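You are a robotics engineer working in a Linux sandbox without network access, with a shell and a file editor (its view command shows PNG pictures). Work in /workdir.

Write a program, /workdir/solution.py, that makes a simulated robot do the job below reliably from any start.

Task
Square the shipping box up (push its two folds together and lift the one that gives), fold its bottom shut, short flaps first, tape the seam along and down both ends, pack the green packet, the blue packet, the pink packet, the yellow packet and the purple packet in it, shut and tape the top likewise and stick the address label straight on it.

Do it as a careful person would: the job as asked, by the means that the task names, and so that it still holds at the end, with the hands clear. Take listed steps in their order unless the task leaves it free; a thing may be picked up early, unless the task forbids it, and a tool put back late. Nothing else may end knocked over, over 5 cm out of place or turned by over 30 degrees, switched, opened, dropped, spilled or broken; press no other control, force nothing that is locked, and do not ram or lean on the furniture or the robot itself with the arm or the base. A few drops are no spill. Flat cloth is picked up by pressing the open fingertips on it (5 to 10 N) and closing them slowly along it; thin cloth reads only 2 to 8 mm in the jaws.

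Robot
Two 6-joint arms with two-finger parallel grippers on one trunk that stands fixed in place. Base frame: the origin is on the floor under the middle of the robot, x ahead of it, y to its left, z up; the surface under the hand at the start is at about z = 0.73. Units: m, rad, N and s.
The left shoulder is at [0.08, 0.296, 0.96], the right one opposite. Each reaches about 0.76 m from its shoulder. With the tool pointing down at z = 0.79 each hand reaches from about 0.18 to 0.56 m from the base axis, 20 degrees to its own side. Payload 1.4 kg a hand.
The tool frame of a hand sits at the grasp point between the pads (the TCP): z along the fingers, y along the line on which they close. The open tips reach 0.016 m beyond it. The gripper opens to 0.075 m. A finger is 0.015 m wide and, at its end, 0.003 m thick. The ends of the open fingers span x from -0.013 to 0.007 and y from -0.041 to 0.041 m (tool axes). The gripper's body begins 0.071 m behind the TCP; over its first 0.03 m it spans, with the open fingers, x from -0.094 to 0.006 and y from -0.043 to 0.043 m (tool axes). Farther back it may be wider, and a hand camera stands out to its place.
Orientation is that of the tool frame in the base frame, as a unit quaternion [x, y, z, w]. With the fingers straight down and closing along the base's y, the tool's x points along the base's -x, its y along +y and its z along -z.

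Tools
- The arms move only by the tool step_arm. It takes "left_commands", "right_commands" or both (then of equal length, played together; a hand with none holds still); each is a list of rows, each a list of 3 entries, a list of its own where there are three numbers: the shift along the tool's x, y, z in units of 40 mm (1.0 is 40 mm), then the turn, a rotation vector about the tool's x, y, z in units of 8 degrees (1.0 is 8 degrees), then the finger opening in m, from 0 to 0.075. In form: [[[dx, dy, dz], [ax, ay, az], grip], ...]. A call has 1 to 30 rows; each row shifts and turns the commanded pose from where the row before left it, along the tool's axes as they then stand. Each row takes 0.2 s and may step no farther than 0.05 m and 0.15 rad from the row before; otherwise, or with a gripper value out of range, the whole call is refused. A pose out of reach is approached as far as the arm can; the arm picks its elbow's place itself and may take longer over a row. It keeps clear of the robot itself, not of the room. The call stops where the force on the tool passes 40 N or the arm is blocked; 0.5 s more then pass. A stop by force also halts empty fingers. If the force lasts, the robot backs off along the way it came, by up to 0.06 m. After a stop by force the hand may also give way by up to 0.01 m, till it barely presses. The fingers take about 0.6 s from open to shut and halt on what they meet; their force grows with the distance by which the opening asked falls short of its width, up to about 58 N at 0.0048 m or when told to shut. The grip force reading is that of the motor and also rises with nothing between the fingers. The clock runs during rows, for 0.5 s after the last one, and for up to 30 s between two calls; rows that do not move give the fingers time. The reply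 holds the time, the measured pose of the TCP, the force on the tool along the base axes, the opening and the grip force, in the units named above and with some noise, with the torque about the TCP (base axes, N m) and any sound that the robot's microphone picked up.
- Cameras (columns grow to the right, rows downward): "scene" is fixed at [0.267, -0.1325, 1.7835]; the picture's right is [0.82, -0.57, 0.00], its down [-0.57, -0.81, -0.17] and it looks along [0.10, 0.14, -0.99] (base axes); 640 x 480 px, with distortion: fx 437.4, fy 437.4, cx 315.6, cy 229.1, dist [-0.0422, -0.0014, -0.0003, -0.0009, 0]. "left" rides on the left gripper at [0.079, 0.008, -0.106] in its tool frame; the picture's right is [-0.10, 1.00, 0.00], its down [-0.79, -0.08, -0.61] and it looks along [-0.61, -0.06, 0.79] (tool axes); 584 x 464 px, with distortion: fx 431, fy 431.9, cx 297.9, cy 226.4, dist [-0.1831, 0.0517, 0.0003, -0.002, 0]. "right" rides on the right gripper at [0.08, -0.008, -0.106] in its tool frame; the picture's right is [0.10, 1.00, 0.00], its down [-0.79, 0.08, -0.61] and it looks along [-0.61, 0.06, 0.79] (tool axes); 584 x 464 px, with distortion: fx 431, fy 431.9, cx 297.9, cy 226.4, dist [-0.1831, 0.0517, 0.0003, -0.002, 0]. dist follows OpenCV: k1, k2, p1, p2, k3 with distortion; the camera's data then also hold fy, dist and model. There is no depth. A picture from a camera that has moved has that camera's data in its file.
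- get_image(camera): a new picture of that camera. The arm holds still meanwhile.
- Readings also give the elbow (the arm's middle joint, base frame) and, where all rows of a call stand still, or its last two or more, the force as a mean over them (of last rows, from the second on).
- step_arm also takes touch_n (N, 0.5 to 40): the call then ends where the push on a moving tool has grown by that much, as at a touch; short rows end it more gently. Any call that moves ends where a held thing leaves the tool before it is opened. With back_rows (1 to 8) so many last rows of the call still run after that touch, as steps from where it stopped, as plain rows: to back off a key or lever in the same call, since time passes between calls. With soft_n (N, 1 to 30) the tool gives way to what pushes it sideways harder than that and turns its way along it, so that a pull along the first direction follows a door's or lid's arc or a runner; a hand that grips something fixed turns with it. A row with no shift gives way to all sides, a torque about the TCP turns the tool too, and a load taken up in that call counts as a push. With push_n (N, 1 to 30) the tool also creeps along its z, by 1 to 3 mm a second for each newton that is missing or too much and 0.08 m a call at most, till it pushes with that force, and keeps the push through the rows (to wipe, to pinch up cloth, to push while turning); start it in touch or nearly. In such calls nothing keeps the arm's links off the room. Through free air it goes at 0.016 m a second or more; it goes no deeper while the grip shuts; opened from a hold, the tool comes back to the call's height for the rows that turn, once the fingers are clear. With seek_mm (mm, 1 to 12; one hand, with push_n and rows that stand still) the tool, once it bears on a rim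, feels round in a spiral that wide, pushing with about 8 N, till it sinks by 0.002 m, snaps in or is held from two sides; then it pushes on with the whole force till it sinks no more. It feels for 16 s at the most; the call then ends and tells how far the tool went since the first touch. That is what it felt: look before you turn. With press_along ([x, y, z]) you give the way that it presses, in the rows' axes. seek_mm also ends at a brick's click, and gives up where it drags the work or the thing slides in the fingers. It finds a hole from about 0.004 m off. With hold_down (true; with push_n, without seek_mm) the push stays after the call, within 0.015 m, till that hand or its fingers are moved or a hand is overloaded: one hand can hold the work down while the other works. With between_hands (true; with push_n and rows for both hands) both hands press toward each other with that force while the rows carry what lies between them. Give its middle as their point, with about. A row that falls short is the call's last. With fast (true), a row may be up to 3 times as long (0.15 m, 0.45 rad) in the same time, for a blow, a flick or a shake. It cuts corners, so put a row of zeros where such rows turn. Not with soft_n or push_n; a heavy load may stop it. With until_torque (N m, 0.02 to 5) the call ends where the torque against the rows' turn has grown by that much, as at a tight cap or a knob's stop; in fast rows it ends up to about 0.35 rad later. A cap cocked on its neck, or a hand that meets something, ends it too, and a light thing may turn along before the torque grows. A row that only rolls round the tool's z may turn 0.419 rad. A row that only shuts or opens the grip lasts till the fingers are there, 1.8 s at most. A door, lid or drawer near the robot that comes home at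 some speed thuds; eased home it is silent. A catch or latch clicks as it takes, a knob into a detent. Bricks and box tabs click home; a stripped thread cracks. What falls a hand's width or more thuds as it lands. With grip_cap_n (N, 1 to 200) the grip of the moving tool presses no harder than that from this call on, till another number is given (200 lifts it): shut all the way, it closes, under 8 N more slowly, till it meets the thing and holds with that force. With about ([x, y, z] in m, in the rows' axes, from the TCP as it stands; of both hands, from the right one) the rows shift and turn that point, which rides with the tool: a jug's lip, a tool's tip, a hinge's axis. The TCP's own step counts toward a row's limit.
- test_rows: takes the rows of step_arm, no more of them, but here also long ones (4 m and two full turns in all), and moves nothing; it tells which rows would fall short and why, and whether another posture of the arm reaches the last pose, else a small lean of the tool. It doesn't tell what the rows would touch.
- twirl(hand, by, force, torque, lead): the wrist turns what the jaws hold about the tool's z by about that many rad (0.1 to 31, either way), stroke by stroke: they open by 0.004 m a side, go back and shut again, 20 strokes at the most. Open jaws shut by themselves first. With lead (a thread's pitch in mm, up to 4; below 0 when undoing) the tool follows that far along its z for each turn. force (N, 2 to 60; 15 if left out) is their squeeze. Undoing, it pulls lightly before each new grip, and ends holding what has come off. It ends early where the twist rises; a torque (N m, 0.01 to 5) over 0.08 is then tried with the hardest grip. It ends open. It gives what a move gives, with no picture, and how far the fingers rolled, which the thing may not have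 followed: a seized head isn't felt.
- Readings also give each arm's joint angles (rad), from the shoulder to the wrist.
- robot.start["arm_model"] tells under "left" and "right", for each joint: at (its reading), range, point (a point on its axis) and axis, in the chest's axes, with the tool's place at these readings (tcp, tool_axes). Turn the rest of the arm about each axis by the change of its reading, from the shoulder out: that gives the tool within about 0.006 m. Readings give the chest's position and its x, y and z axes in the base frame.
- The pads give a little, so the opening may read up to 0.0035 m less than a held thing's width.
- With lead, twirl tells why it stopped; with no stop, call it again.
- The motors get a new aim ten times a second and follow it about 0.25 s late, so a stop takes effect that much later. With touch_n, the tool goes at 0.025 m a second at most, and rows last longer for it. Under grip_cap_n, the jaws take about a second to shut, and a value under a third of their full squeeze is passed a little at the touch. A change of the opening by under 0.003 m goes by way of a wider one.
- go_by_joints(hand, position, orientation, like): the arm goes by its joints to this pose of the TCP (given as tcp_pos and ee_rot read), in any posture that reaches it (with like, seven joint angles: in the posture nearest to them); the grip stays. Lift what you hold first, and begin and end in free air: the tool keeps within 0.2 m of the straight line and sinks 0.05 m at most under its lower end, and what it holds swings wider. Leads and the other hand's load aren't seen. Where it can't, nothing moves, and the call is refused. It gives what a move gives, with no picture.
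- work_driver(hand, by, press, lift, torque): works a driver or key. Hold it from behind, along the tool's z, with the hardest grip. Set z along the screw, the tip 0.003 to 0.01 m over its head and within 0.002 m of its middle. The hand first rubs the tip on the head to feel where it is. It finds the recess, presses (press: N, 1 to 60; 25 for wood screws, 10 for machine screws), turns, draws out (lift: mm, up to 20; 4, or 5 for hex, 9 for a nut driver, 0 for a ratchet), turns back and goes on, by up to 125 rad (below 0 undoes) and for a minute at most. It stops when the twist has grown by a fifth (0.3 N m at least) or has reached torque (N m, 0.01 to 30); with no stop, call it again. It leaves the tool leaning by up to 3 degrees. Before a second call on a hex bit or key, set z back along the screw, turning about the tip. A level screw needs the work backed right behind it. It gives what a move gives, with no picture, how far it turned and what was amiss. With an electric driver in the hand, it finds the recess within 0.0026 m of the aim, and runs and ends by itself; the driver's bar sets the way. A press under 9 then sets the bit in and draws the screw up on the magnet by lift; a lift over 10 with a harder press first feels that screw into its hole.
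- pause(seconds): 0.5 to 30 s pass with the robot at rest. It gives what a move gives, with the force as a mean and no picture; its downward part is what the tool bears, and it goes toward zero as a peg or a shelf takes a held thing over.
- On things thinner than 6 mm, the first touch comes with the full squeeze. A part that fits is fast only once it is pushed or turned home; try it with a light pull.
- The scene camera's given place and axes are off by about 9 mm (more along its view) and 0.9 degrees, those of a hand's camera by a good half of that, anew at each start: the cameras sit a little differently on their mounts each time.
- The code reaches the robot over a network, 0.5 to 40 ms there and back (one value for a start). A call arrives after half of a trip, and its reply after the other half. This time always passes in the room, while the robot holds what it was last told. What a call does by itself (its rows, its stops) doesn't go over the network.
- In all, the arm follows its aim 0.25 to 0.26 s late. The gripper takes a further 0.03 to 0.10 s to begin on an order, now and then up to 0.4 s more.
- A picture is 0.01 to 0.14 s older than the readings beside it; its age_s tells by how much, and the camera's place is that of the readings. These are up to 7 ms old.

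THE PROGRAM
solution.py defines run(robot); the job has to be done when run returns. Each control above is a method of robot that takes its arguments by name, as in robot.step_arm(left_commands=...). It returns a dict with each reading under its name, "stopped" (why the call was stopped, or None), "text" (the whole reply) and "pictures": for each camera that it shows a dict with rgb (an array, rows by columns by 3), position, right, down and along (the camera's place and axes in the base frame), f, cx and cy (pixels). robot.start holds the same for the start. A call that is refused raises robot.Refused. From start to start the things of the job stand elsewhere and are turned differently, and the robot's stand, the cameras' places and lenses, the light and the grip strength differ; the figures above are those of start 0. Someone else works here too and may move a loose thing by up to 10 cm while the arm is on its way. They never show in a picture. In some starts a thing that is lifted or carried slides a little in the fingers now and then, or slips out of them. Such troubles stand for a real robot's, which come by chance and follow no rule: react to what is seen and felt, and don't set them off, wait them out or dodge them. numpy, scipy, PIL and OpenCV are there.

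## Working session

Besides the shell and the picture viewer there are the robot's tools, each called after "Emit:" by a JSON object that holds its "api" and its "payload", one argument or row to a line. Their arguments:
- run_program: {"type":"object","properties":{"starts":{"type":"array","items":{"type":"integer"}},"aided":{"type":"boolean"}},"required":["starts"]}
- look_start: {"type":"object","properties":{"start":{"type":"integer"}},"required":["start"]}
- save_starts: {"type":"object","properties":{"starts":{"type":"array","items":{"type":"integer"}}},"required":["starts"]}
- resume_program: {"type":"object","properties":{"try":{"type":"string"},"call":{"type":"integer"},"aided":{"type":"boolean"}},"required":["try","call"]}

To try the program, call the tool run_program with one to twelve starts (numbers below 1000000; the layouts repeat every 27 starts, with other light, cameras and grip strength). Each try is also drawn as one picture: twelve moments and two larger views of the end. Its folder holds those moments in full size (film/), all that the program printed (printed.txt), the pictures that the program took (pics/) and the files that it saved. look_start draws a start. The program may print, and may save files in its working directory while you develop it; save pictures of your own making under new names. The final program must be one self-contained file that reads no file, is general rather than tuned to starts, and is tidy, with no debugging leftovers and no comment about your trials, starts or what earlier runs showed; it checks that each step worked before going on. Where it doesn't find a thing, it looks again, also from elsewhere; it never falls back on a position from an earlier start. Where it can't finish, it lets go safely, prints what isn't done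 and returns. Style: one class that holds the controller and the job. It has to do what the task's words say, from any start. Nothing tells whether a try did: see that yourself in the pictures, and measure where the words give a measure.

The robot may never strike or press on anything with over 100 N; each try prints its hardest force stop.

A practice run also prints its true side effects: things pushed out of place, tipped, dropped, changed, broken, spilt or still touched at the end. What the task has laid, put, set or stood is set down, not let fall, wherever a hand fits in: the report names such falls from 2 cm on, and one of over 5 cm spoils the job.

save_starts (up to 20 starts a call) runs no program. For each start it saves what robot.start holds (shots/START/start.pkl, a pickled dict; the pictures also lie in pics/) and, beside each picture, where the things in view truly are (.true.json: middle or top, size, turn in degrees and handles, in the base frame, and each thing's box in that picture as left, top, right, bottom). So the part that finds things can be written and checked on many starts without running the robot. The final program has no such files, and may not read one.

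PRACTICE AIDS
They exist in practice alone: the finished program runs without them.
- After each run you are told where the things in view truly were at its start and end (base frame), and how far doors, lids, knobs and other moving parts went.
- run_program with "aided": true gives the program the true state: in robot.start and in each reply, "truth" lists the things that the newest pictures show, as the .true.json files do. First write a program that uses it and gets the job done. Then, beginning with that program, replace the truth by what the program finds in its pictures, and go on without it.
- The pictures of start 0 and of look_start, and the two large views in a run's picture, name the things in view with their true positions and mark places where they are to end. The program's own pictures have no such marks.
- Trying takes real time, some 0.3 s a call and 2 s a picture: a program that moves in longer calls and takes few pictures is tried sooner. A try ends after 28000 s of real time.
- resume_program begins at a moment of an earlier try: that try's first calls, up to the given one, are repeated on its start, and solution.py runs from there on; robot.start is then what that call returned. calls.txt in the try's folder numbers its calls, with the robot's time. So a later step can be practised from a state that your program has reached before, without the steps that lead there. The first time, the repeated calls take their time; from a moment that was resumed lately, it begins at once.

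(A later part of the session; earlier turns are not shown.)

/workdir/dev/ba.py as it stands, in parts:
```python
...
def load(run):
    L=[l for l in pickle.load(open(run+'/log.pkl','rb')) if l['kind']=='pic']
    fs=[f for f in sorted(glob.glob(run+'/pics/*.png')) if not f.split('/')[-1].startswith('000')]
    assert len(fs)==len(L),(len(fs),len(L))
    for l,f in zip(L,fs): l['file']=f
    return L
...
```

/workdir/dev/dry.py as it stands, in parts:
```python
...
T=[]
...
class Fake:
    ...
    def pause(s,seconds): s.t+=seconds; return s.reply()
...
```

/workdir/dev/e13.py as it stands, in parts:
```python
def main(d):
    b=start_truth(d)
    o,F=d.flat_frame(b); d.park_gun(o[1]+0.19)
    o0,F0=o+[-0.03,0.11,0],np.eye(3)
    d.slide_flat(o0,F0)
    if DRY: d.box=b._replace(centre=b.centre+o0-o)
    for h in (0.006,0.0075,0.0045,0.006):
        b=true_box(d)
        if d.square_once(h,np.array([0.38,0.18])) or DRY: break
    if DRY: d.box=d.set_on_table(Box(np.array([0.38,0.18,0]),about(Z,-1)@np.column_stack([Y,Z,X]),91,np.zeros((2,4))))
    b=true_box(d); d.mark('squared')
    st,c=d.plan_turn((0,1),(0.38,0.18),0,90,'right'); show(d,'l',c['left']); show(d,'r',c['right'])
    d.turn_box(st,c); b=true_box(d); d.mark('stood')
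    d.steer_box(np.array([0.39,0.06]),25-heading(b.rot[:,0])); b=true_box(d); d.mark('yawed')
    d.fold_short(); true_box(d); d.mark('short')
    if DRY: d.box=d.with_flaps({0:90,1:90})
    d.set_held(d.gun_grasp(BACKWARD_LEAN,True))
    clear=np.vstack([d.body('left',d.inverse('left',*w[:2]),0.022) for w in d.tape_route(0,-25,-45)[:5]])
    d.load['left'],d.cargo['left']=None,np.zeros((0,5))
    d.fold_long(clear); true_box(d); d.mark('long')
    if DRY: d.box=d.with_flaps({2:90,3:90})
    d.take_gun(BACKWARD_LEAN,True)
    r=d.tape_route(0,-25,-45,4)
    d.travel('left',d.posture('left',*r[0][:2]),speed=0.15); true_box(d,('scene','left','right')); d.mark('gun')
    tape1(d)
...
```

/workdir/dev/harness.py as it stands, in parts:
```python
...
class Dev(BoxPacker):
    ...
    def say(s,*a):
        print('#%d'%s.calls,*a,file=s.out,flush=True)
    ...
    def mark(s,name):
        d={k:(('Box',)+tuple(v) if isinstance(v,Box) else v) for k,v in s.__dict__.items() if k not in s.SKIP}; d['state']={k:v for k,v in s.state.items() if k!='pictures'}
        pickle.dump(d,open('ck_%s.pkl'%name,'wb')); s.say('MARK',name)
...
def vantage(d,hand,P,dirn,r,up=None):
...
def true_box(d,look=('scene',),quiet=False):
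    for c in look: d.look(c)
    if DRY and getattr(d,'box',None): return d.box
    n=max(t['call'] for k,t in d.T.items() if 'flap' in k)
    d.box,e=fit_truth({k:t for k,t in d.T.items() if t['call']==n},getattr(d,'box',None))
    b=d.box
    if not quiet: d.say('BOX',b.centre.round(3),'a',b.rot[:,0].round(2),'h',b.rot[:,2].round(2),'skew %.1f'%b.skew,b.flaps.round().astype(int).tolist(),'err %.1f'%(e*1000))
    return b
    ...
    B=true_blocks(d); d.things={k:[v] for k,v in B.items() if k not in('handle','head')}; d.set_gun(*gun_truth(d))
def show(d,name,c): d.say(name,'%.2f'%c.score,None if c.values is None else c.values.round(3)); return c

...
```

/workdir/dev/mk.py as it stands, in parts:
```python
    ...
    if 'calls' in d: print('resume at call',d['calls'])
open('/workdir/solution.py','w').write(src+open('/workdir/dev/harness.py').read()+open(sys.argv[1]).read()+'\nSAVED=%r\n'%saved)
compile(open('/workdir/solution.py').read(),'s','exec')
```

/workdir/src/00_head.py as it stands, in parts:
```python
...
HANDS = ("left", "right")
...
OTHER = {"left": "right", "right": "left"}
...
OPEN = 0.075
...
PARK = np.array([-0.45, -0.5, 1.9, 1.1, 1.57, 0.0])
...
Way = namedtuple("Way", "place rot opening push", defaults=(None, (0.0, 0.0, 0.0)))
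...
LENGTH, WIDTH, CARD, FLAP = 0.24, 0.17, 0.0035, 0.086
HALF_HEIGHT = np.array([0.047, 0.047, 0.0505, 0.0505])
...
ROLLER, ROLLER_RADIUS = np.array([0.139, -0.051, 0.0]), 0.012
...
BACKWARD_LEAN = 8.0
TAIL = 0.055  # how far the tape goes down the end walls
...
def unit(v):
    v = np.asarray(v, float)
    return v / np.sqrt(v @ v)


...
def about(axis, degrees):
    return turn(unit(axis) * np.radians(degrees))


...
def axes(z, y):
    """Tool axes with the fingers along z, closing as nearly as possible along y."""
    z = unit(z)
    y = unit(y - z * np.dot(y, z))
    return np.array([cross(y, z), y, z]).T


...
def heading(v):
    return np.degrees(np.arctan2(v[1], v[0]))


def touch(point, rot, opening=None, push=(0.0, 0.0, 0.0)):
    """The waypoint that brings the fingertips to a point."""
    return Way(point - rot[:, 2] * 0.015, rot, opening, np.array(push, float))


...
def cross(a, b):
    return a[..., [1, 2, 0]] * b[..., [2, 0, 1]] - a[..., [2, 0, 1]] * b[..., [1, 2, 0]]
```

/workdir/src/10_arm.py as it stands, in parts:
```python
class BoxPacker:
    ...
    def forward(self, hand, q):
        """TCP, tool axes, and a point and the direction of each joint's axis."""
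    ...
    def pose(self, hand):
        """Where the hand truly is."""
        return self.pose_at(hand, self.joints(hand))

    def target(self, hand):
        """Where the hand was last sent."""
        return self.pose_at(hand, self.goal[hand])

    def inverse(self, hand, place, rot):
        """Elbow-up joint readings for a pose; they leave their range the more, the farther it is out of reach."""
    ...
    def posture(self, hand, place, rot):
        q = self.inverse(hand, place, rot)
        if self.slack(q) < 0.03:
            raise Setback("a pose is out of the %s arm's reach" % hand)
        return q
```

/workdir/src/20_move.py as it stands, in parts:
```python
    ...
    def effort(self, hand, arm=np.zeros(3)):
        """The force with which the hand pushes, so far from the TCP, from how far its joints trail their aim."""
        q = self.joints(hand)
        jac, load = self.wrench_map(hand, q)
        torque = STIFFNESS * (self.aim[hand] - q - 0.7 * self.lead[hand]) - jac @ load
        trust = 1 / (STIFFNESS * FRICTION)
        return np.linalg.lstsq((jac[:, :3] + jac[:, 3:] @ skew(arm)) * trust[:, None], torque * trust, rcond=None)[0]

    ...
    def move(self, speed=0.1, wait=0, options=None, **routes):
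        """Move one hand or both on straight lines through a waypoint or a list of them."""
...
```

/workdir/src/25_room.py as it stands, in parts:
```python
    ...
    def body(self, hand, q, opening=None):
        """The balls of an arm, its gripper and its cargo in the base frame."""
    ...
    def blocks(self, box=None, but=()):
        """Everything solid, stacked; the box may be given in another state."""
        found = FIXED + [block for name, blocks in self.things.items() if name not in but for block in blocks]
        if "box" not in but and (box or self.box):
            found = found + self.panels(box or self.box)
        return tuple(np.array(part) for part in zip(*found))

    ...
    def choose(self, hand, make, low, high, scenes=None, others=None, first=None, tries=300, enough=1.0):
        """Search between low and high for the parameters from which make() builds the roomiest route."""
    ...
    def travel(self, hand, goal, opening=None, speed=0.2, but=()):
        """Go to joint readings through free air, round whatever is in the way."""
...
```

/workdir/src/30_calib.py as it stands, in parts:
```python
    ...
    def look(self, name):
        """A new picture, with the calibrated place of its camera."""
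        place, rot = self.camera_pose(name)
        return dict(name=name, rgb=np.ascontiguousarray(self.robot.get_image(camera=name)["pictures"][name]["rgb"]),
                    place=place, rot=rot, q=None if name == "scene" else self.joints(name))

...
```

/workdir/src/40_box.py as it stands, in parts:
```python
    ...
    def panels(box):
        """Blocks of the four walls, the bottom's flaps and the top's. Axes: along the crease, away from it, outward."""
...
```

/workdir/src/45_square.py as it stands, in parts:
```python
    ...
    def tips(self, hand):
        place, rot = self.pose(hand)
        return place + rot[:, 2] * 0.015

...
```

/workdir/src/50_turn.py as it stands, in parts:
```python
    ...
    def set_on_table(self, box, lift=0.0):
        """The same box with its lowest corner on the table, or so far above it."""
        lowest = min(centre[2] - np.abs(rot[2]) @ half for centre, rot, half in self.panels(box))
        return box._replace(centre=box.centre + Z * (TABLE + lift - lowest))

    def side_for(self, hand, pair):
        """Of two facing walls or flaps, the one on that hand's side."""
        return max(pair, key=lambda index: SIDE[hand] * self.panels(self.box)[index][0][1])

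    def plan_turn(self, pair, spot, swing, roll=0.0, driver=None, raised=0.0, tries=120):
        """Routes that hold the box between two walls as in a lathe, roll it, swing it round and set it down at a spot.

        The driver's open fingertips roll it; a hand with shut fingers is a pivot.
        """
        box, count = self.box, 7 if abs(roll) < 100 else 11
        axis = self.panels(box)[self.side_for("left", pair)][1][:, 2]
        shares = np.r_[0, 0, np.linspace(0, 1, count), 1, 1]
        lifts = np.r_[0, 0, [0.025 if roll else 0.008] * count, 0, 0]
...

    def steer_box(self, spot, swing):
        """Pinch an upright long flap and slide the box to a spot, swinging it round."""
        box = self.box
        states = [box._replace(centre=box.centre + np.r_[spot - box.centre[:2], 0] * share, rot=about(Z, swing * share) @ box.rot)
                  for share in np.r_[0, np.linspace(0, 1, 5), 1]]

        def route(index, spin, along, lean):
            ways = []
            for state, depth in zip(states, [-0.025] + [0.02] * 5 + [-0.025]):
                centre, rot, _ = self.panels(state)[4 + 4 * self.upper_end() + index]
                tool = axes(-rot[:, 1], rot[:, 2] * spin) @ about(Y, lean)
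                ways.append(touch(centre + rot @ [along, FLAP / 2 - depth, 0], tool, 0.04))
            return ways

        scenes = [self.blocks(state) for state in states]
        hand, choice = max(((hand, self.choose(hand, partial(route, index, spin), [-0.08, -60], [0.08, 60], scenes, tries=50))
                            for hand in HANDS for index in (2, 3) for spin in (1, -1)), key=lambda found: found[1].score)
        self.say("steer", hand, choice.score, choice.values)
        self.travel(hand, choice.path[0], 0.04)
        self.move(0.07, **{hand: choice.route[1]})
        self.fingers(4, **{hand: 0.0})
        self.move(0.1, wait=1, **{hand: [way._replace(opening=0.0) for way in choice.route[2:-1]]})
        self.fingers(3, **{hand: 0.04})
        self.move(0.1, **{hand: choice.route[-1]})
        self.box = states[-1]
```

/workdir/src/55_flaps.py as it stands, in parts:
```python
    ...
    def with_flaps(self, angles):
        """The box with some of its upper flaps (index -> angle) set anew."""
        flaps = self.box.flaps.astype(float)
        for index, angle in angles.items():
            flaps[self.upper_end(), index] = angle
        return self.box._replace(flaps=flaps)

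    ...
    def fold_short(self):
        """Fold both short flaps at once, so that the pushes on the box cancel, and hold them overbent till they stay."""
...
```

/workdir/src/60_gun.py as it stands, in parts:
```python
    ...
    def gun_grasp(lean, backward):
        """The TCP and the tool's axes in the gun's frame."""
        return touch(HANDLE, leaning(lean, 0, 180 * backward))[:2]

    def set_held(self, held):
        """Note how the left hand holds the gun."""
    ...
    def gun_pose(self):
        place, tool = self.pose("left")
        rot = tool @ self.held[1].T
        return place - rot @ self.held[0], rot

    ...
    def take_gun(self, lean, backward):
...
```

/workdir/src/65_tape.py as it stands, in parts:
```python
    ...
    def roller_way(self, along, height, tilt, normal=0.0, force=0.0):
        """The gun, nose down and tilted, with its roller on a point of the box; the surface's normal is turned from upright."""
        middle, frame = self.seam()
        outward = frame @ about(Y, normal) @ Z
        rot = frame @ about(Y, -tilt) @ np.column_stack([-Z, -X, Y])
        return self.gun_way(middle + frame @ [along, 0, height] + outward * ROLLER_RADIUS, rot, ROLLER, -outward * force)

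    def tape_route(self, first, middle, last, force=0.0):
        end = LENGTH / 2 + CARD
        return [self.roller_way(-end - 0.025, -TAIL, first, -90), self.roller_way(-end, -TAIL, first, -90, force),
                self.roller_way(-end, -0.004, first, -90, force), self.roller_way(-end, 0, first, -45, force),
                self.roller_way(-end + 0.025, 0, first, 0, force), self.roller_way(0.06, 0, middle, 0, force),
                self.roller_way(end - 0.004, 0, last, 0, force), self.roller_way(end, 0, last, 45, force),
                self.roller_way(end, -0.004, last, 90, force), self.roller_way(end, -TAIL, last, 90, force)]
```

View /workdir/runs/035_start9/film.png

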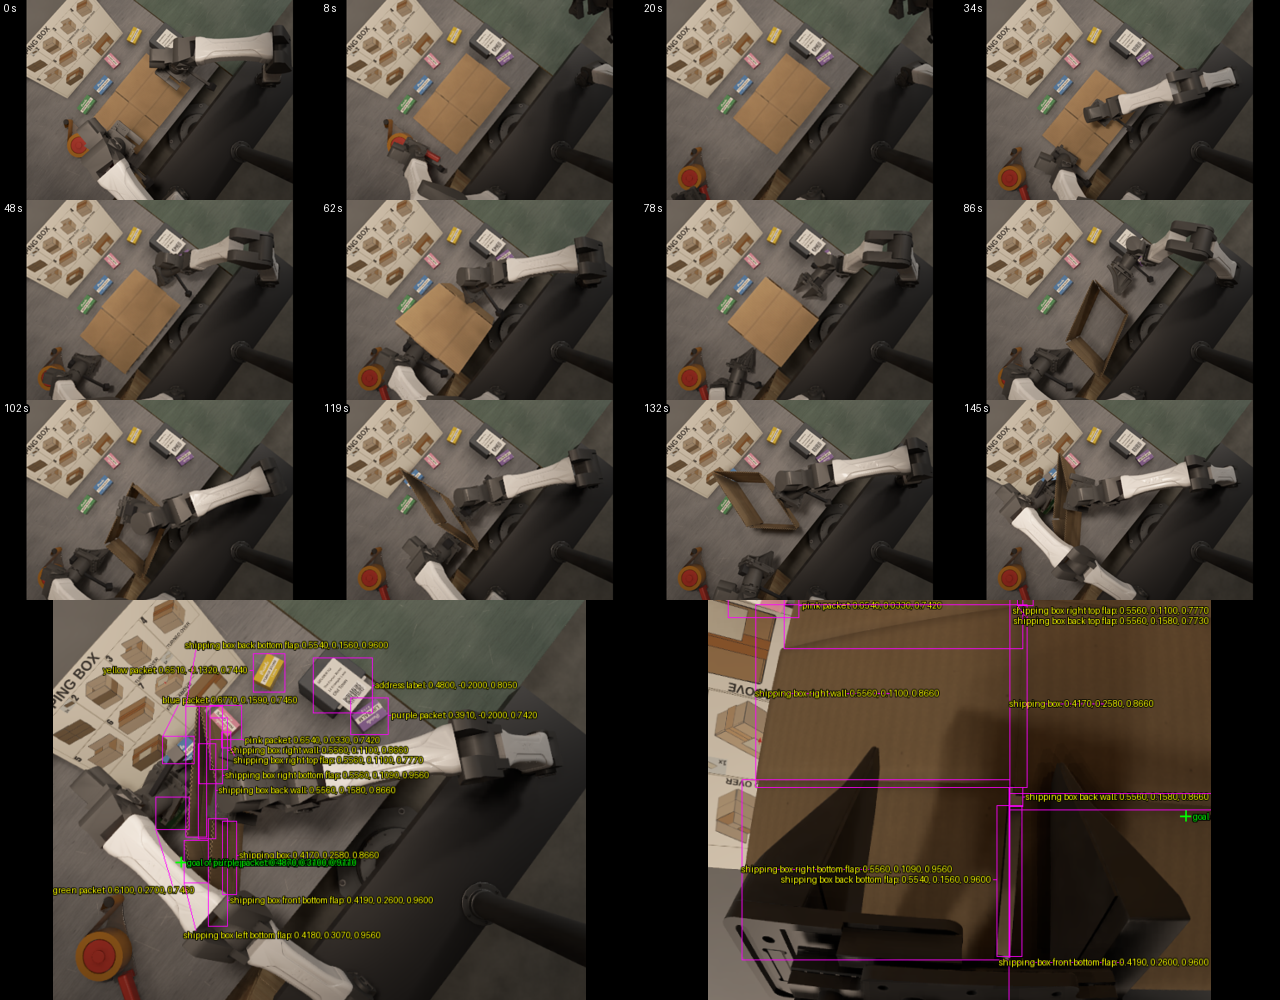

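```bash
cd /workdir
python3 - <<'E'
s=open('/workdir/src/50_turn.py').read()
i=s.index("    def plan_turn"); j=s.index("    def steer_box")
s=s[:i]+'''    def plan_turn(self, pair, spot, swing, roll, driver, raised=0.0, spins=(-180, 180)):
        """Routes that hold the box between two walls as in a lathe, roll it, swing it round and set it down at a spot.

        The driver's open fingertips roll it; the other hand's shut fingers are a pivot.
        """
        box = self.box
        axis = self.panels(box)[self.side_for("left", pair)][1][:, 2]
        shares = np.r_[0, 0, np.linspace(0, 1, 7), 1, 1]
        lifts = np.r_[0, 0, [0.03] * 7, 0, 0]
        outs = np.r_[0.025, [0] * 9, 0.025]
        states = [self.set_on_table(box._replace(centre=box.centre + (np.r_[spot, 0] - box.centre) * share,
                                                 rot=about(Z, swing * share) @ about(axis, roll * share) @ box.rot), up)
                  for share, up in zip(shares, lifts)]
        scenes = [self.blocks(state) for state in states]

        def grips(hand):
            for state, share, out in zip(states, shares, outs):
                centre, rot, _ = self.panels(state)[self.side_for(hand, pair)]
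                yield centre + rot[:, 2] * (CARD / 2 + out) + rot[:, 1] * raised, rot, share

        def drive(held, spin, *leans):
            return [touch(point, rot @ about(Z, spin) @ about(Y, 180 + np.interp(share, [0, 1], leans)), OPEN)
                    for point, rot, share in held]

        def pivot(held, spin, across, down):
            return [touch(point, about(Z, heading(-rot[:, 2]) + across) @ about(Y, 90 + down) @ about(Z, spin), 0.0)
                    for point, rot, _ in held]

        return states, {
            driver: self.choose(driver, partial(drive, list(grips(driver))), [spins[0], -42, -42], [spins[1], 42, 42], scenes),
            OTHER[driver]: self.choose(OTHER[driver], partial(pivot, list(grips(OTHER[driver]))), [-110, -35, 0], [110, 35, 40],
                                       scenes)}

    def turn_box(self, states, choices, squeeze=7.0):
        routes = {hand: choice.route for hand, choice in choices.items()}
        for hand, choice in choices.items():
            self.travel(hand, choice.path[0], choice.route[0].opening)
        pressed = {hand: [way._replace(push=unit(far.place + far.rot[:, 2] * 0.015 - way.place - way.rot[:, 2] * 0.015) * squeeze)
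                          for way, far in zip(routes[hand], routes[OTHER[hand]])] for hand in HANDS}
        self.move(0.04, **{hand: [routes[hand][1], pressed[hand][1]] for hand in HANDS}); slips(self)
        for part in (slice(2, 3), slice(3, 5), slice(5, 7), slice(7, 9), slice(9, 10)):
            self.move(0.08, **{hand: route[part] for hand, route in pressed.items()}); slips(self)
        self.move(0.05, **{hand: route[-2:] for hand, route in routes.items()})
        self.box = states[-1]

'''+s[j:]
open('/workdir/src/50_turn.py','w').write(s)
s=open('/workdir/dev/harness.py').read()
s+='''
def slips(d):
    b=true_box(d,()); o=[]
    for h in HANDS:
        c,R,_=min(d.panels(b)[:4],key=lambda p:abs((d.tips(h)-p[0])@p[1][:,2])); o.append(((d.tips(h)-c)@R*1000).round(0))
    d.say('   tips on walls',*o)
'''
s=s.replace("c.values.round(3)); return c","c.values.round(3)); assert c.score>0.3,name; return c")
open('/workdir/dev/harness.py','w').write(s)
s=open('/workdir/dev/e13.py').read()
i=s.index("    st,c=d.plan_turn"); j=s.index("    if DRY: d.box=d.with_flaps({0:90")
head=s[:i]
s='def main(d):\n    b=true_box(d)\n'+'''    st,c=d.plan_turn((0,1),(0.38,0.15),0,90,'left',spins=(60,120)); show(d,'l',c['left']); show(d,'r',c['right'])
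    d.turn_box(st,c); b=true_box(d); d.mark('stood'); assert abs(b.skew-90)<10
    d.fold_short(); b=true_box(d); d.mark('short')
    if DRY: d.box=d.with_flaps({0:90,1:90})
    assert d.box.flaps[0,:2].min()>50
    d.steer_box(np.array([0.39,0.06]),25-heading(b.rot[:,0])); b=true_box(d); d.mark('yawed'); assert abs(heading(b.rot[:,0])-25)<10
'''+s[j:]
open('/workdir/dev/e14.py','w').write(s)
E
python3 dev/mk.py dev/e14.py runs/035_start9/ck_squared.pkl; time python3 dev/dry.py 9 resume; grep -v '|[lr]' /tmp/dry/log.txt | grep -v 'tips on' | cut -c1-200 | head -24
```

```text
resume at call 31
dry: 120 s, 105 calls
#32 l 1.01 [103.2   -38.573 -42.   ]
#32 r 1.34 [ 0.  0. 20.]
#42 MARK stood
#42 short 1.3501118601962414 [  0.0008  88.6818  52.8669 -31.522  180.      33.5242   1.5647] 1.334588267327649 [   0.0067 -111.7705   47.1412   37.3606 -180.       24.5822   -5.2521]
#48 38.6  
#50 MARK short
#50 steer right 1.5 [ -0.0663 -32.7291]
#57 MARK yawed
#57 long 1.5 [   0.0725 -162.2065   56.9995   56.6135 -163.5295   42.2636  -29.6617] 1.2682934644316997 [ 0.0715 54.257  50.841 ]
#64 MARK long
#74 MARK gun
#75 roller [-135.6    0.   -55.1] force [ 4.2 -0.9 -0.9]
#77 roller [-135.6    0.    -4.1] force [3.9 0.6 0.6]
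#79 roller [-98.7   0.   11.9] force [ 0.1 -0.1 -4.2]
#84 roller [-98.7   0.   11.9] force [ 0.1 -0.1 -4.2]
#85 roller [-0.1  0.1 12. ] force [-0.   0.3 -3.6]
#88 roller [119.4   0.1  12. ] force [ 0.   0.3 -3.9]
#90 MARK far
#90 hold 1.50 [-0.05 37.5  61.  ]
#93 roller [135.4   0.   -4. ] force [-3.9  0.3 -0. ]
#94 roller [135.4   0.1 -55. ] force [-3.9  0.3 -0. ]
#96 MARK down
#97 roller [135.4   0.  -55. ] force [-2.  -0.3 -0.1]
#99 roller [135.4   0.  -55. ] force [-2.  -0.3 -0.2]
real	0m12.039s
user	0m11.991s
sys	0m0.122s
```

Emit:
{"api": "resume_program", "payload": {
  "try": "runs/035_start9",
  "call": 31,
  "aided": true
}}

```text
start 9: the program ran to its end; ended at 126 s after 26 calls; force stops 0; side effects: parcel front bottom is still touched; picture: runs/036_start9/film.png
truly, at the start (base frame, m): shipping box middle [0.415, 0.185, 0.732], turned -90.0 degrees; green packet middle [0.61, 0.27, 0.746], turned -87.0 degrees; shipping box inside top [0.37, 0.185, 0.818], turned -90.0 degrees; blue packet middle [0.61, 0.15, 0.745], turned -92.0 degrees; pink packet middle [0.654, 0.033, 0.742], turned -7.0 degrees; yellow packet middle [0.651, -0.132, 0.744], turned -78.0 degrees; purple packet middle [0.391, -0.2, 0.742], turned 75.0 degrees; address label middle [0.48, -0.2, 0.805], turned -90.0 degrees; shipping box back bottom flap middle [0.321, 0.015, 0.742], turned to 0.0 degrees (shut 90.0, open 0.0); shipping box back wall middle [0.415, 0.015, 0.742], turned to 178.0 degrees (shut 90.0, open 0.0); shipping box left bottom flap middle [0.325, 0.22, 0.739], turned to 0.0 degrees (shut 90.0, open 0.0); shipping box back top flap middle [0.509, 0.015, 0.742], turned to 0.0 degrees (shut 90.0, open 0.0); label feeder middle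 [0.506, -0.2, 0.767], turned -90.0 degrees; shipping box front bottom flap middle [0.321, 0.185, 0.732], turned to 0.0 degrees (shut 90.0, open 0.0); shipping box left wall middle [0.415, 0.22, 0.739], turned to 2.0 degrees (shut 90.0, open 0.0); shipping box left top flap middle [0.505, 0.22, 0.739], turned to 0.0 degrees (shut 90.0, open 0.0)
truly, at the end (base frame, m): shipping box middle [0.33, 0.148, 0.866], turned -103.0 degrees; green packet middle [0.61, 0.27, 0.746], turned -87.0 degrees; shipping box inside top [0.415, 0.128, 0.911], turned -103.0 degrees; blue packet middle [0.61, 0.15, 0.745], turned -92.0 degrees; pink packet middle [0.654, 0.033, 0.742], turned -7.0 degrees; yellow packet middle [0.651, -0.132, 0.744], turned -78.0 degrees; purple packet middle [0.391, -0.2, 0.742], turned 75.0 degrees; address label middle [0.48, -0.2, 0.805], turned -90.0 degrees; shipping box left bottom flap middle [0.431, 0.203, 0.925], turned to 74.8 degrees (shut 90.0, open 0.0); shipping box front bottom flap middle [0.33, 0.148, 0.96], turned to -0.2 degrees (shut 90.0, open 0.0); shipping box left wall middle [0.442, 0.243, 0.866], turned to 87.6 degrees (shut 90.0, open 0.0); shipping box right bottom flap middle [0.397, 0.045, 0.93], turned to 67.8 degrees (shut 90.0, open 0.0); shipping box back bottom flap middle [0.499, 0.102, 0.96], turned to -1.3 degrees (shut 90.0, open 0.0); shipping box left top flap middle [0.442, 0.243, 0.777], turned to -0.0 degrees (shut 90.0, open 0.0); shipping box back wall middle [0.498, 0.102, 0.866], turned to 92.4 degrees (shut 90.0, open 0.0); shipping box right wall middle [0.386, 0.006, 0.866], turned to 87.6 degrees (shut 90.0, open 0.0)
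truly, parts that move: shipping box back bottom flap turns from 90 (shut) to 0 (open) degrees: 0 at the start, -1.5 to 0 on the way, -1.3 at the end; shipping box back wall turns from 90 (shut) to 0 (open) degrees: 178 at the start, 45 to 178 on the way, 92.4 at the end; shipping box left bottom flap turns from 90 (shut) to 0 (open) degrees: 0 at the start, 0 to 125.3 on the way, 74.8 at the end; shipping box back top flap turns from 90 (shut) to 0 (open) degrees: 0 at the start, 0 to 0 on the way, -0 at the end; shipping box front bottom flap turns from 90 (shut) to 0 (open) degrees: 0 at the start, -1.6 to 4.8 on the way, -0.2 at the end; shipping box left wall turns from 90 (shut) to 0 (open) degrees: 2 at the start, 2 to 135 on the way, 87.6 at the end; shipping box left top flap turns from 90 (shut) to 0 (open) degrees: 0 at the start, 0 to 0 on the way, -0 at the end; shipping box front top flap turns from 90 (shut) to 0 (open) degrees: 0 at the start, -0.2 to 0.7 on the way, -0.2 at the end
Traceback (most recent call last):
  File "solution.py", line 1089, in run
    try: main(d)
         ~~~~^^^
  File "solution.py", line 1176, in main
    d.steer_box(np.array([0.39,0.06]),25-heading(b.rot[:,0])); b=true_box(d); d.mark('yawed'); assert abs(heading(b.rot[:,0])-25)<10
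                                                                                                      ^^^^^^^^^^^^^^^^^^^^^^^^^^^^^^
AssertionError
```

```bash
cd /workdir; cut -c1-230 runs/036_start9/log.txt | grep -v "^  "
```

```text
#32 BOX [0.379 0.175 0.819] a [0. 1. 0.] h [ 1. -0.  0.] skew 91.8 [[0, 1, 0, 0], [0, 0, 0, 0]] err 0.5
#32 l 1.01 [102.4 -42.  -42. ]
#32 r 1.27 [ 0.  0. 20.]
#33 69.3 |l [0.367 0.334 0.817] e[-2.  -1.2 -2.4] 0.5d F[6.1 0.5 1.6] g74.6/0  
#34 73.7 |r [0.378 0.012 0.823] e[-1.1 -0.5 -1.7] 0.4d F[ 0.2  0.7 -0.5] g0.2/45  
#35 76.0 |l [0.367 0.309 0.818] e[-1.9 -0.4 -2.2] 0.9d F[-4.7 -8.4 -4. ] g74.6/0 |r [0.382 0.038 0.826] e[2.7 0.5 2.1] 0.5d F[ 0.2  8.1 -1. ] g0.2/45  
#35 BOX [0.381 0.176 0.819] a [0. 1. 0.] h [ 1. -0.  0.] skew 92.6 [[0, 1, 0, 0], [0, 0, 0, 0]] err 0.8
#35    tips on walls [-2. -4.  1.] [-2.  1.  2.]
#36 77.0 |l [0.366 0.309 0.849] e[-2.9 -1.2 -1.1] 1.5d F[ 6.1 -8.   3.5] g74.6/0 |r [0.378 0.035 0.85 ] e[-0.6 -2.1 -4.3] 1.1d F[ 0.1  7.8 -0.3] g0.2/44  
#36 BOX [0.378 0.173 0.845] a [0.01 1.   0.03] h [ 1.   -0.01 -0.02] skew 94.6 [[0, 1, 0, 0], [0, 0, 0, 0]] err 0.5
#36    tips on walls [-1. -2.  2.] [-2.  1.  2.]
#37 78.7 |l [0.373 0.302 0.91 ] e[-0.5  1.1 -1. ] 0.2d F[ 0.7 -8.5 -0.4] g74.6/0 |r [0.378 0.029 0.908] e[ 0.3 -0.3 -2.3] 0.4d F[-0.4  5.8  1. ] g0.2/45  
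#37 BOX [0.379 0.167 0.903] a [0.05 1.   0.01] h [ 0.87 -0.04 -0.49] skew 94.1 [[0, 1, 0, 0], [0, 0, 0, 0]] err 0.7
#37    tips on walls [-3. -4.  2.] [-3.  4.  3.]
#38 80.4 |l [0.379 0.294 0.93 ] e[-0.6  0.9 -1. ] 0.1d F[ 0.3 -8.1 -0.4] g74.6/0 |r [0.375 0.02  0.927] e[-1.4 -0.6 -3.7] 0.6d F[-0.2  5.8  0.9] g0.2/44  
#38 BOX [0.378 0.159 0.923] a [ 0.08  1.   -0.02] h [ 0.51 -0.06 -0.86] skew 94.7 [[0, 1, 0, 0], [0, 0, 0, 0]] err 0.5
#38    tips on walls [-4. -3.  3.] [-4.  6.  3.]
#39 82.2 |l [0.387 0.286 0.905] e[ 1.3  0.8 -0.6] 0.9d F[-0.6 -7.7 -0.1] g74.6/0 |r [0.373 0.012 0.905] e[-3.4 -0.6 -4.4] 0.7d F[-0.2  5.4  1.2] g0.2/45  
#39 BOX [0.377 0.15  0.9  ] a [ 0.1   0.99 -0.05] h [ 0.03 -0.06 -1.  ] skew 96.4 [[0, 1, 0, 0], [0, 0, 0, 0]] err 0.6
#39    tips on walls [-4. -3.  3.] [-7.  7.  3.]
#40 83.2 |l [0.384 0.284 0.877] e[-1.8 -0.9  1.1] 0.6d F[-0.  -7.6 -0.8] g74.8/0 |r [0.371 0.011 0.875] e[-5.  -1.6 -4.1] 1.0d F[0.3 6.4 0.9] g0.2/45  
#40 BOX [0.375 0.149 0.872] a [ 0.1   0.99 -0.05] h [ 0.   -0.05 -1.  ] skew 96.0 [[0, 1, 0, 0], [0, 0, 0, 0]] err 0.6
#40    tips on walls [-5. -2.  3.] [-7.  7.  2.]
#41 85.3 |l [0.385 0.312 0.875] e[-0.8  2.3  0.1] 0.4d F[-0.2 -1.4 -0.6] g74.9/0 |r [ 0.374 -0.014  0.877] e[-1.8 -1.8 -3. ] 0.7d F[0.1 0.1 0.6] g0.2/44  
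#42 BOX [0.375 0.148 0.866] a [ 0.09  1.   -0.  ] h [-0. -0. -1.] skew 94.5 [[0, 1, 0, 0], [0, 0, 0, 0]] err 0.6
#42 MARK stood
#42 short 1.159966063297229 [ -0.0022  54.4961  50.9366 -46.2055 180.      33.8382  -2.5042] 1.1473875625459606 [   0.0091 -101.1316   60.        4.7766 -180.       16.7777    9.7523]
#43 91.0 |l [0.381 0.307 0.979] e[-0.8  0.6 -0.9] 0.3d F[ 0.1 -1.  -0.4] g0.0/43  
#44 94.3 |r [ 0.373 -0.013  0.981] e[ 0.7 -1.7  0.6] 0.4d F[-0.3  1.1 -0.7] g0.2/45  
#45 96.9 |l [0.387 0.245 0.971] e[4.5 8.  6.8] 2.4d F[ 1.9 -5.6 -6. ] g0.0/43 |r [0.379 0.048 0.97 ] e[  6.1 -11.7   4.4] 1.8d F[-0.   5.4 -4.3] g0.2/44  
#45 BOX [0.38  0.147 0.866] a [ 0.1   0.99 -0.  ] h [-0. -0. -1.] skew 95.3 [[37, 37, -2, -1], [0, 0, 0, 0]] err 0.6
#46 99.0 |l [0.39  0.221 0.936] e[ 5.4  1.9 13.1] 2.1d F[ 2.  -3.5 -8. ] g0.0/43 |r [0.383 0.075 0.94 ] e[11.  -4.1 15.4] 2.8d F[-0.3  2.8 -4.8] g0.2/45  
#46 BOX [0.385 0.149 0.866] a [0.1  0.99 0.  ] h [ 0.  0. -1.] skew 92.2 [[84, 80, -2, -2], [0, 0, 0, 0]] err 0.7
#47 101.3 |l [0.39  0.223 0.895] e[ 2.5 -8.3  6.7] 2.9d F[ 0.2  1.2 -4.2] g0.0/42 |r [0.378 0.082 0.908] e[ 6.6 11.8 17.2] 3.9d F[ 0.4 -0.5 -3.8] g0.2/44  
#47 BOX [0.382 0.149 0.866] a [0.1  0.99 0.  ] h [ 0.  0. -1.] skew 92.1 [[125, 115, -2, -2], [0, 0, 0, 0]] err 0.7
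#48 109.8  
#49 113.5 |l [0.38  0.238 0.965] e[-2.   0.8  0.8] 0.1d F[ 0.4 -0.4  0. ] g0.0/43 |r [0.373 0.059 0.963] e[ 0.9 -1.  -2.4] 0.3d F[-0.   0.1  0.6] g0.2/45  
#49 BOX [0.381 0.149 0.866] a [ 0.1   0.99 -0.  ] h [-0. -0. -1.] skew 92.0 [[75, 68, -2, -2], [0, 0, 0, 0]] err 0.6
#50 BOX [0.381 0.149 0.866] a [0.1  0.99 0.  ] h [-0.  0. -1.] skew 92.0 [[75, 68, -2, -2], [0, 0, 1, 0]] err 0.6
#50 MARK short
#50 steer right 1.5 [ -0.0112 -47.0753]
#51 117.6 |r [0.29  0.132 1.036] e[ 1.5 -1.3 -1.7] 0.1d F[-0.2 -0.4 -0. ] g40.2/0  
#52 118.9 |r [0.29  0.131 0.994] e[-0.5 -2.3  0.9] 0.6d F[-0.   0.7 -0.6] g40.2/0  
#53 120.6 |r [0.291 0.13  0.994] e[ 0.8 -3.1  0.9] 0.4d F[ 0.1  1.1 -1.2] g2.5/60  
#54 123.8 |r [0.277 0.169 0.997] e[-52.9  39.4   4.4] 15.6d F[10.  -3.7 -2.3] g3.2/60  
#55 125.1 |r [0.325 0.133 0.998] e[-4.3  3.6  5.4] 1.6d F[ 1.2 -0.3 -0.8] g40.1/0  
#56 126.2 |r [0.327 0.132 1.038] e[-2.6  1.3 -0.1] 0.5d F[ 0.3 -0.3 -0.6] g40.1/0  
#57 BOX [0.414 0.125 0.866] a [0.23 0.97 0.  ] h [ 0.  0. -1.] skew 87.6 [[75, 68, 0, -1], [0, 0, 1, 0]] err 0.7
#57 MARK yawed
#57 Traceback (most recent call last):
AssertionError

#57 MARK end
```

View /workdir/runs/036_start9/film.png

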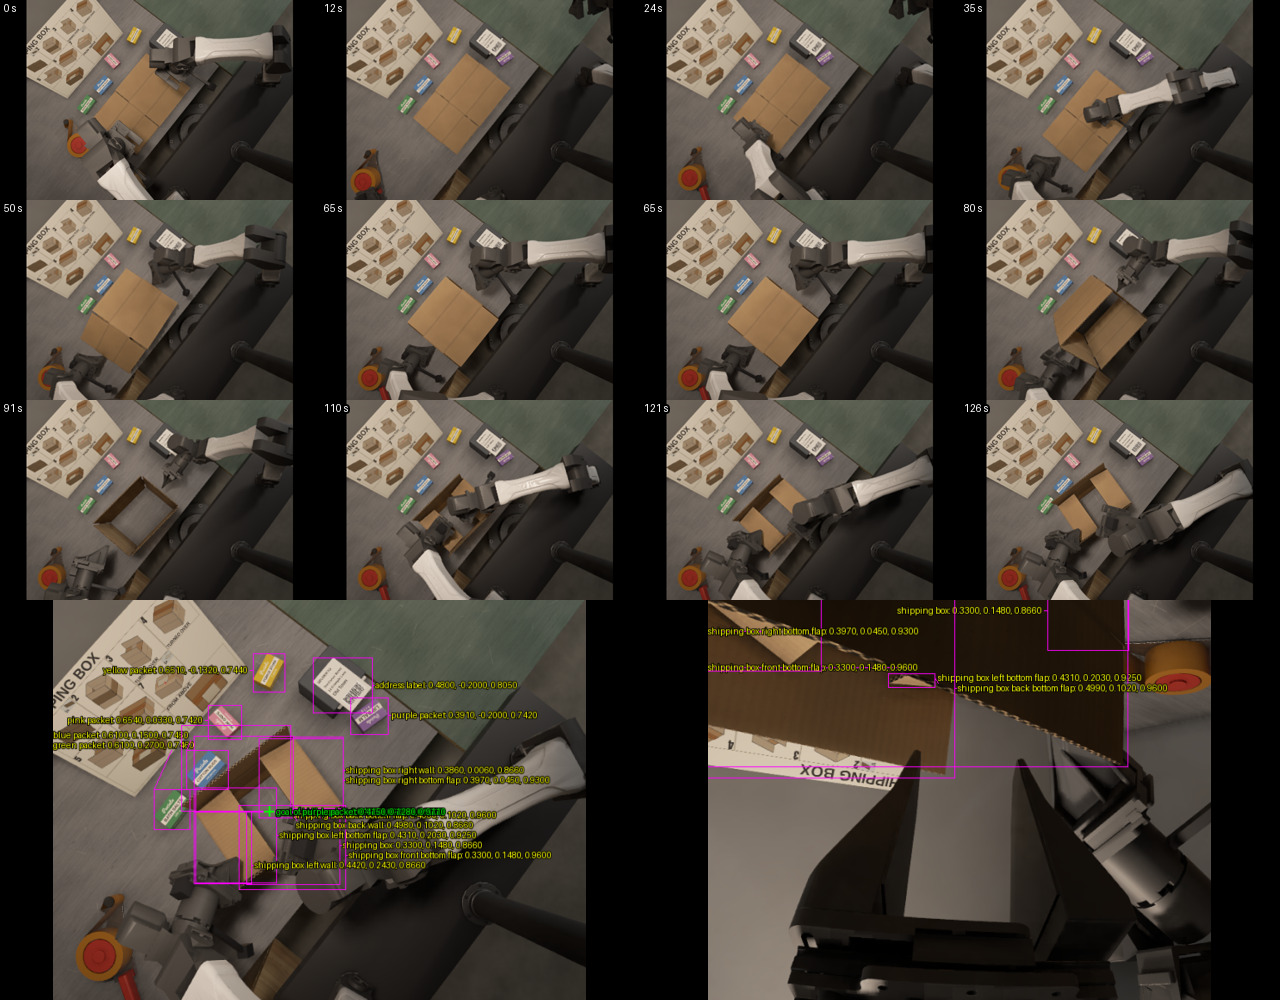

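```bash
cd /workdir
tail -3 runs/036_start9/calls.txt | cut -c1-150; cat > src/55_flaps.py <<'E'

    # ---------------------------------------------------------------- flaps

    def upper_end(self):
        return int(self.box.rot[2, 2] > 0)

    def seam(self):
        """The middle of the box's upper face, and axes along the seam (away and to the left), across it and up."""
        along = self.box.rot[:, 0] * np.sign(self.box.rot[:, 0] @ [1, 1, 0])
        return self.box.centre + Z * (HALF_HEIGHT[2] + CARD / 2), about(Z, heading(along))

    def with_flaps(self, angles):
        """The box with some of its upper flaps (index -> angle) set anew."""
        flaps = self.box.flaps.astype(float)
        for index, angle in angles.items():
            flaps[self.upper_end(), index] = angle
        return self.box._replace(flaps=flaps)

    def flap_track(self, index, states, force, reach=0.06):
        """A point of an upper flap's outer face and the push on it in each state; in the first it stands off."""
        track = []
        for k, state in enumerate(states):
            centre, rot, _ = self.panels(state)[4 + 4 * self.upper_end() + index]
            share = np.clip(state.flaps[self.upper_end(), index] / 40, 0, 1)
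            track.append((centre + rot @ [0, reach - FLAP / 2, 0.003 if k else 0.025], -rot[:, 2] * force * share))
        return track

    def plan_fold(self, hand, index, states, force, others=None, shift=np.zeros(3)):
        """A route on which the shut fingertips follow a flap through the given states."""
        track = self.flap_track(index, states, force)
        outward = self.panels(self.box)[index][1][:, 2]
        along = cross(Z, outward)
        shares = np.r_[0, np.linspace(0, 1, len(track) - 1)]

        def route(*angles):
            ways = []
            for (point, push), share in zip(track, shares):
                spin, inward, sideways = np.array(angles[:3]) * (1 - share) + np.array(angles[3:]) * share
                tool = about(outward, sideways) @ about(along, inward) @ axes(-Z, along) @ about(Z, spin)
                ways.append(touch(point + shift, tool, 0.0, push))
            return ways

        return self.choose(hand, route, [-200, 0, -60, -200, -20, -60], [200, 60, 60] * 2,
                           [self.blocks(state) for state in states], others, tries=800)

    def fold_short(self, deepest=140, hold=8):
        """Fold both short flaps at once, so that the pushes on the box cancel, and hold them overbent till they stay."""
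        states = [self.with_flaps({0: angle, 1: angle}) for angle in (0, 0, 25, 50, 75, 98, 120, deepest)]
        right = self.plan_fold("right", self.side_for("right", (0, 1)), states, 4)
        left = self.plan_fold("left", self.side_for("left", (0, 1)), states, 4, [self.body("right", q, 0.0) for q in right.path])
        self.say("short", left.score, left.values, right.score, right.values)
        self.travel("left", left.path[0], 0.0)
        self.travel("right", right.path[0], 0.0)
        for part in (slice(1, 4), slice(4, 6), slice(6, 8)):
            self.move(0.07, left=left.route[part], right=right.route[part]); true_box(self, ())
        self.state = self.robot.pause(seconds=hold); true_box(self, ())
        self.move(0.1, **{hand: [way._replace(push=np.zeros(3)) for way in choice.route[6:2:-1]]
                          for hand, choice in (("left", left), ("right", right))}); true_box(self, ())

    def astride(self, point, slant, pitch, push=np.zeros(3)):
        """The open right hand with its right fingertip on a point and the other across the seam from it."""
        tool = self.seam()[1] @ about(Z, slant) @ about(Y, 90 + pitch)
        return touch(point + tool[:, 1] * (OPEN / 2 + 0.001) + Z * 0.002, tool, OPEN, push)

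    def fold_long(self, clear_of):
        """Fold both long flaps and leave the right hand holding them shut, clear of the given balls."""
        own = {hand: self.side_for(hand, (2, 3)) for hand in HANDS}
        states = [self.with_flaps({own["left"]: left, own["right"]: right})
                  for left, right in ((0, 0), (0, 0), (20, 18), (42, 30), (65, 32), (90, 34), (90, 62), (90, 90))]
        track, along = self.flap_track(own["right"], states, 6), self.seam()[1][:, 0]
        track[0] = (track[1][0] + Z * 0.045 - self.seam()[1][:, 1] * 0.012, np.zeros(3))

        def route(shift, slant, pitch):
            return [self.astride(point + along * shift, slant, pitch, push) for point, push in track]

        right = self.choose("right", route, [0.0, 30, 42], [0.1, 52, 80], [self.blocks(state) for state in states],
                            [None] * 7 + [clear_of])
        left = self.plan_fold("left", own["left"], states, 6, [self.body("right", q, OPEN) for q in right.path],
                              along * right.values[0])
        self.say("long", left.score, left.values, right.score, right.values)
        self.travel("right", right.path[0], OPEN)
        self.travel("left", left.path[0], 0.0)
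        for part in (slice(1, 4), slice(4, 6), slice(6, 8)):
            self.move(0.06, left=left.route[part], right=right.route[part]); true_box(self, ())
        held, left = right.route[-1], left.route[-1]._replace(push=np.zeros(3))
        self.move(0.06, left=[left, left._replace(place=left.place - left.rot[:, 2] * 0.02)], right=held._replace(push=2 * held.push))
        true_box(self, ())
E
cat > dev/e14.py <<'E'
def main(d):
    b=true_box(d)
    st,c=d.plan_turn((0,1),(0.38,0.15),0,90,'left',spins=(60,120)); show(d,'l',c['left']); show(d,'r',c['right'])
    d.turn_box(st,c); b=true_box(d); d.mark('stood'); assert abs(b.skew-90)<10
    d.fold_short(140,12)
    if DRY: d.box=d.with_flaps({0:90,1:90})
    d.travel('left',PARK); b=true_box(d); d.mark('short')
    assert d.box.flaps[0,:2].min()>50
    d.steer_box(np.array([0.39,0.06]),25-heading(b.rot[:,0])); b=true_box(d); d.mark('yawed'); assert abs(heading(b.rot[:,0])-25)<10
    d.set_held(d.gun_grasp(BACKWARD_LEAN,True))
    clear=np.vstack([d.body('left',d.inverse('left',*w[:2]),0.022) for w in d.tape_route(0,-25,-45)[:5]])
    d.load['left'],d.cargo['left']=None,np.zeros((0,5))
    d.fold_long(clear); true_box(d); d.mark('long')
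    if DRY: d.box=d.with_flaps({2:90,3:90})
    assert d.box.flaps[0,2:].min()>70
    d.take_gun(BACKWARD_LEAN,True)
    true_box(d); r=d.tape_route(0,-25,-45,4)
    d.travel('left',d.posture('left',*r[0][:2]),speed=0.15); true_box(d,('scene','left','right')); d.mark('gun')
    tape1(d)
def where(d):
    c,G=d.gun_pose(); m,F=d.seam(); true_box(d,()); d.say('roller',(F.T@(c+G@ROLLER-m)*1000).round(1),'force',(F.T@d.effort('left',c+G@ROLLER-d.pose('left')[0])).round(1))
def tape1(d):
    r=d.tape_route(0,-25,-45,4); z=d.tape_route(0,-25,-45,0); E=LENGTH/2+CARD
    d.move(0.025,left=[z[1],r[1]],wait=2); where(d); d.look('left')
    d.move(0.04,left=r[2]); where(d); d.look('left')
    d.move(0.03,left=r[3:5]+[d.roller_way(-E+0.025,0,0,0,10)]); where(d); d.look('left'); d.look('scene')
    p,R=d.target('right'); d.move(0.06,right=[Way(p,R),Way(p+Z*0.02-R[:,2]*0.04,R)]); where(d)
    m,F=d.seam()
    v=vantage(d,'right',m-F[:,0]*0.06,F@np.array([0.6,1,-0.8]),0.3); d.travel('right',d.posture('right',*v)); d.look('right'); where(d)
    d.move(0.05,left=d.roller_way(0.02,0,0,0,10)); where(d); d.look('right'); d.look('scene')
    d.move(0.05,left=[d.roller_way(0.08,0,-10,0,8),r[6]]); where(d); d.look('right'); d.look('scene'); d.mark('far')
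    others=np.vstack([d.body('left',d.inverse('left',*w[:2])) for w in r[6:]]); m,F=d.seam()
    c=show(d,'hold',d.choose('right',lambda s,*a:[d.astride(m+F@[s,-0.025,0.03],*a),d.astride(m+F@[s,-0.025,0.002],*a,-Z*8)],[-0.06,30,42],[0.0,52,80],others=[others]*2))
    d.travel('right',c.path[0]); d.move(0.03,right=c.route[1])
    d.move(0.03,left=r[7:9]); where(d)
    d.move(0.03,left=r[9]); where(d); d.look('scene'); d.look('left'); d.mark('down')
    for a in (-35,-25,-15):
        d.move(0.03,left=d.roller_way(E,-TAIL,a,90,2)); where(d); d.look('left')
    d.move(0.03,left=d.roller_way(E+0.04,-TAIL,-15,90,0)); where(d); d.look('left'); d.look('scene')
E
python3 dev/mk.py dev/e14.py runs/035_start9/ck_squared.pkl; time python3 dev/dry.py 9 resume; grep -v '|[lr]' /tmp/dry/log.txt | grep -v 'tips on' | grep -v roller| cut -c1-200 | head -24
```

```text
55 125.1 s step_arm
56 126.2 s step_arm
57 126.2 s get_image
resume at call 31
dry: 139 s, 107 calls
#32 l 1.01 [103.2   -38.573 -42.   ]
#32 r 1.34 [ 0.  0. 20.]
#42 MARK stood
#42 short 1.0483969058109714 [ 23.5765  53.4992 -57.1232 177.2793  31.6881  -2.3711] 1.1324745894270947 [ -49.5508   36.5437   19.2761 -200.       18.3194   -4.9943]
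#48 46.2  
#51 MARK short
#51 steer right 1.5 [ -0.0522 -37.632 ]
#58 MARK yawed
#58 long 1.0102577733099318 [128.6429  53.0045 -43.8036 145.5746  43.8532  11.9249] 1.0995142538672515 [ 0.0946 44.5444 45.0634]
#65 MARK long
#76 MARK gun
#92 MARK far
#92 hold 1.50 [-0.03 41.   61.  ]
#98 MARK down
#107 MARK end
real	0m12.299s
user	0m12.322s
sys	0m0.068s
```

Emit:
{"api": "resume_program", "payload": {
  "try": "runs/035_start9",
  "call": 31,
  "aided": true
}}

```text
start 9: the program ran to its end; ended at 148 s after 34 calls; force stops 0; side effects: parcel back bottom is still touched; parcel front bottom is still touched; picture: runs/037_start9/film.png
truly, at the start (base frame, m): shipping box middle [0.415, 0.185, 0.732], turned -90.0 degrees; green packet middle [0.61, 0.27, 0.746], turned -87.0 degrees; shipping box inside top [0.37, 0.185, 0.818], turned -90.0 degrees; blue packet middle [0.61, 0.15, 0.745], turned -92.0 degrees; pink packet middle [0.654, 0.033, 0.742], turned -7.0 degrees; yellow packet middle [0.651, -0.132, 0.744], turned -78.0 degrees; purple packet middle [0.391, -0.2, 0.742], turned 75.0 degrees; address label middle [0.48, -0.2, 0.805], turned -90.0 degrees; shipping box back bottom flap middle [0.321, 0.015, 0.742], turned to 0.0 degrees (shut 90.0, open 0.0); shipping box back wall middle [0.415, 0.015, 0.742], turned to 178.0 degrees (shut 90.0, open 0.0); shipping box left bottom flap middle [0.325, 0.22, 0.739], turned to 0.0 degrees (shut 90.0, open 0.0); shipping box back top flap middle [0.509, 0.015, 0.742], turned to 0.0 degrees (shut 90.0, open 0.0); label feeder middle [0.506, -0.2, 0.767], turned -90.0 degrees; shipping box front bottom flap middle [0.321, 0.185, 0.732], turned to 0.0 degrees (shut 90.0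, open 0.0); shipping box left wall middle [0.415, 0.22, 0.739], turned to 2.0 degrees (shut 90.0, open 0.0); shipping box left top flap middle [0.505, 0.22, 0.739], turned to 0.0 degrees (shut 90.0, open 0.0)
truly, at the end (base frame, m): shipping box middle [0.345, 0.158, 0.863], turned -151.0 degrees; green packet middle [0.61, 0.27, 0.746], turned -87.0 degrees; shipping box inside top [0.387, 0.083, 0.909], turned -151.0 degrees; blue packet middle [0.61, 0.15, 0.745], turned -92.0 degrees; pink packet middle [0.654, 0.033, 0.742], turned -7.0 degrees; yellow packet middle [0.651, -0.132, 0.744], turned -78.0 degrees; address label middle [0.48, -0.2, 0.805], turned -90.0 degrees; shipping box left bottom flap middle [0.453, 0.121, 0.911], turned to 89.7 degrees (shut 90.0, open 0.0); shipping box back bottom flap middle [0.419, 0.014, 0.959], turned to 12.8 degrees (shut 90.0, open 0.0); shipping box front bottom flap middle [0.365, 0.123, 0.924], turned to 77.0 degrees (shut 90.0, open 0.0); shipping box back wall middle [0.425, 0.004, 0.866], turned to 91.8 degrees (shut 90.0, open 0.0); shipping box left wall middle [0.492, 0.14, 0.864], turned to 88.2 degrees (shut 90.0, open 0.0); shipping box right bottom flap middle [0.316, 0.042, 0.91], turned to 91.1 degrees (shut 90.0, open 0.0); shipping box back top flap middle [0.427, 0.001, 0.773], turned to -2.3 degrees (shut 90.0, open 0.0); shipping box left top flap middle [0.492, 0.139, 0.775], turned to -0.0 degrees (shut 90.0, open 0.0); shipping box right wall middle [0.279, 0.022, 0.864], turned to 88.2 degrees (shut 90.0, open 0.0)
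truly, parts that move: shipping box back bottom flap turns from 90 (shut) to 0 (open) degrees: 0 at the start, -2.2 to 18.2 on the way, 12.8 at the end; shipping box back wall turns from 90 (shut) to 0 (open) degrees: 178 at the start, 83.2 to 178 on the way, 91.8 at the end; shipping box left bottom flap turns from 90 (shut) to 0 (open) degrees: 0 at the start, 0 to 147.4 on the way, 89.7 at the end; shipping box back top flap turns from 90 (shut) to 0 (open) degrees: 0 at the start, -2.3 to 1 on the way, -2.3 at the end; shipping box front bottom flap turns from 90 (shut) to 0 (open) degrees: 0 at the start, -1.9 to 90.3 on the way, 77 at the end; shipping box left wall turns from 90 (shut) to 0 (open) degrees: 2 at the start, 2 to 96.8 on the way, 88.2 at the end; shipping box left top flap turns from 90 (shut) to 0 (open) degrees: 0 at the start, 0 to 0 on the way, -0 at the end; shipping box right wall turns from 90 (shut) to 0 (open) degrees: 91.8 at the start, 87.8 to 96.8 on the way, 88.2 at the end
Traceback (most recent call last):
  File "solution.py", line 1098, in run
    try: main(d)
         ~~~~^^^
  File "solution.py", line 1192, in main
    assert d.box.flaps[0,2:].min()>70
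           ^^^^^^^^^^^^^^^^^^^^^^^^^^
AssertionError
```

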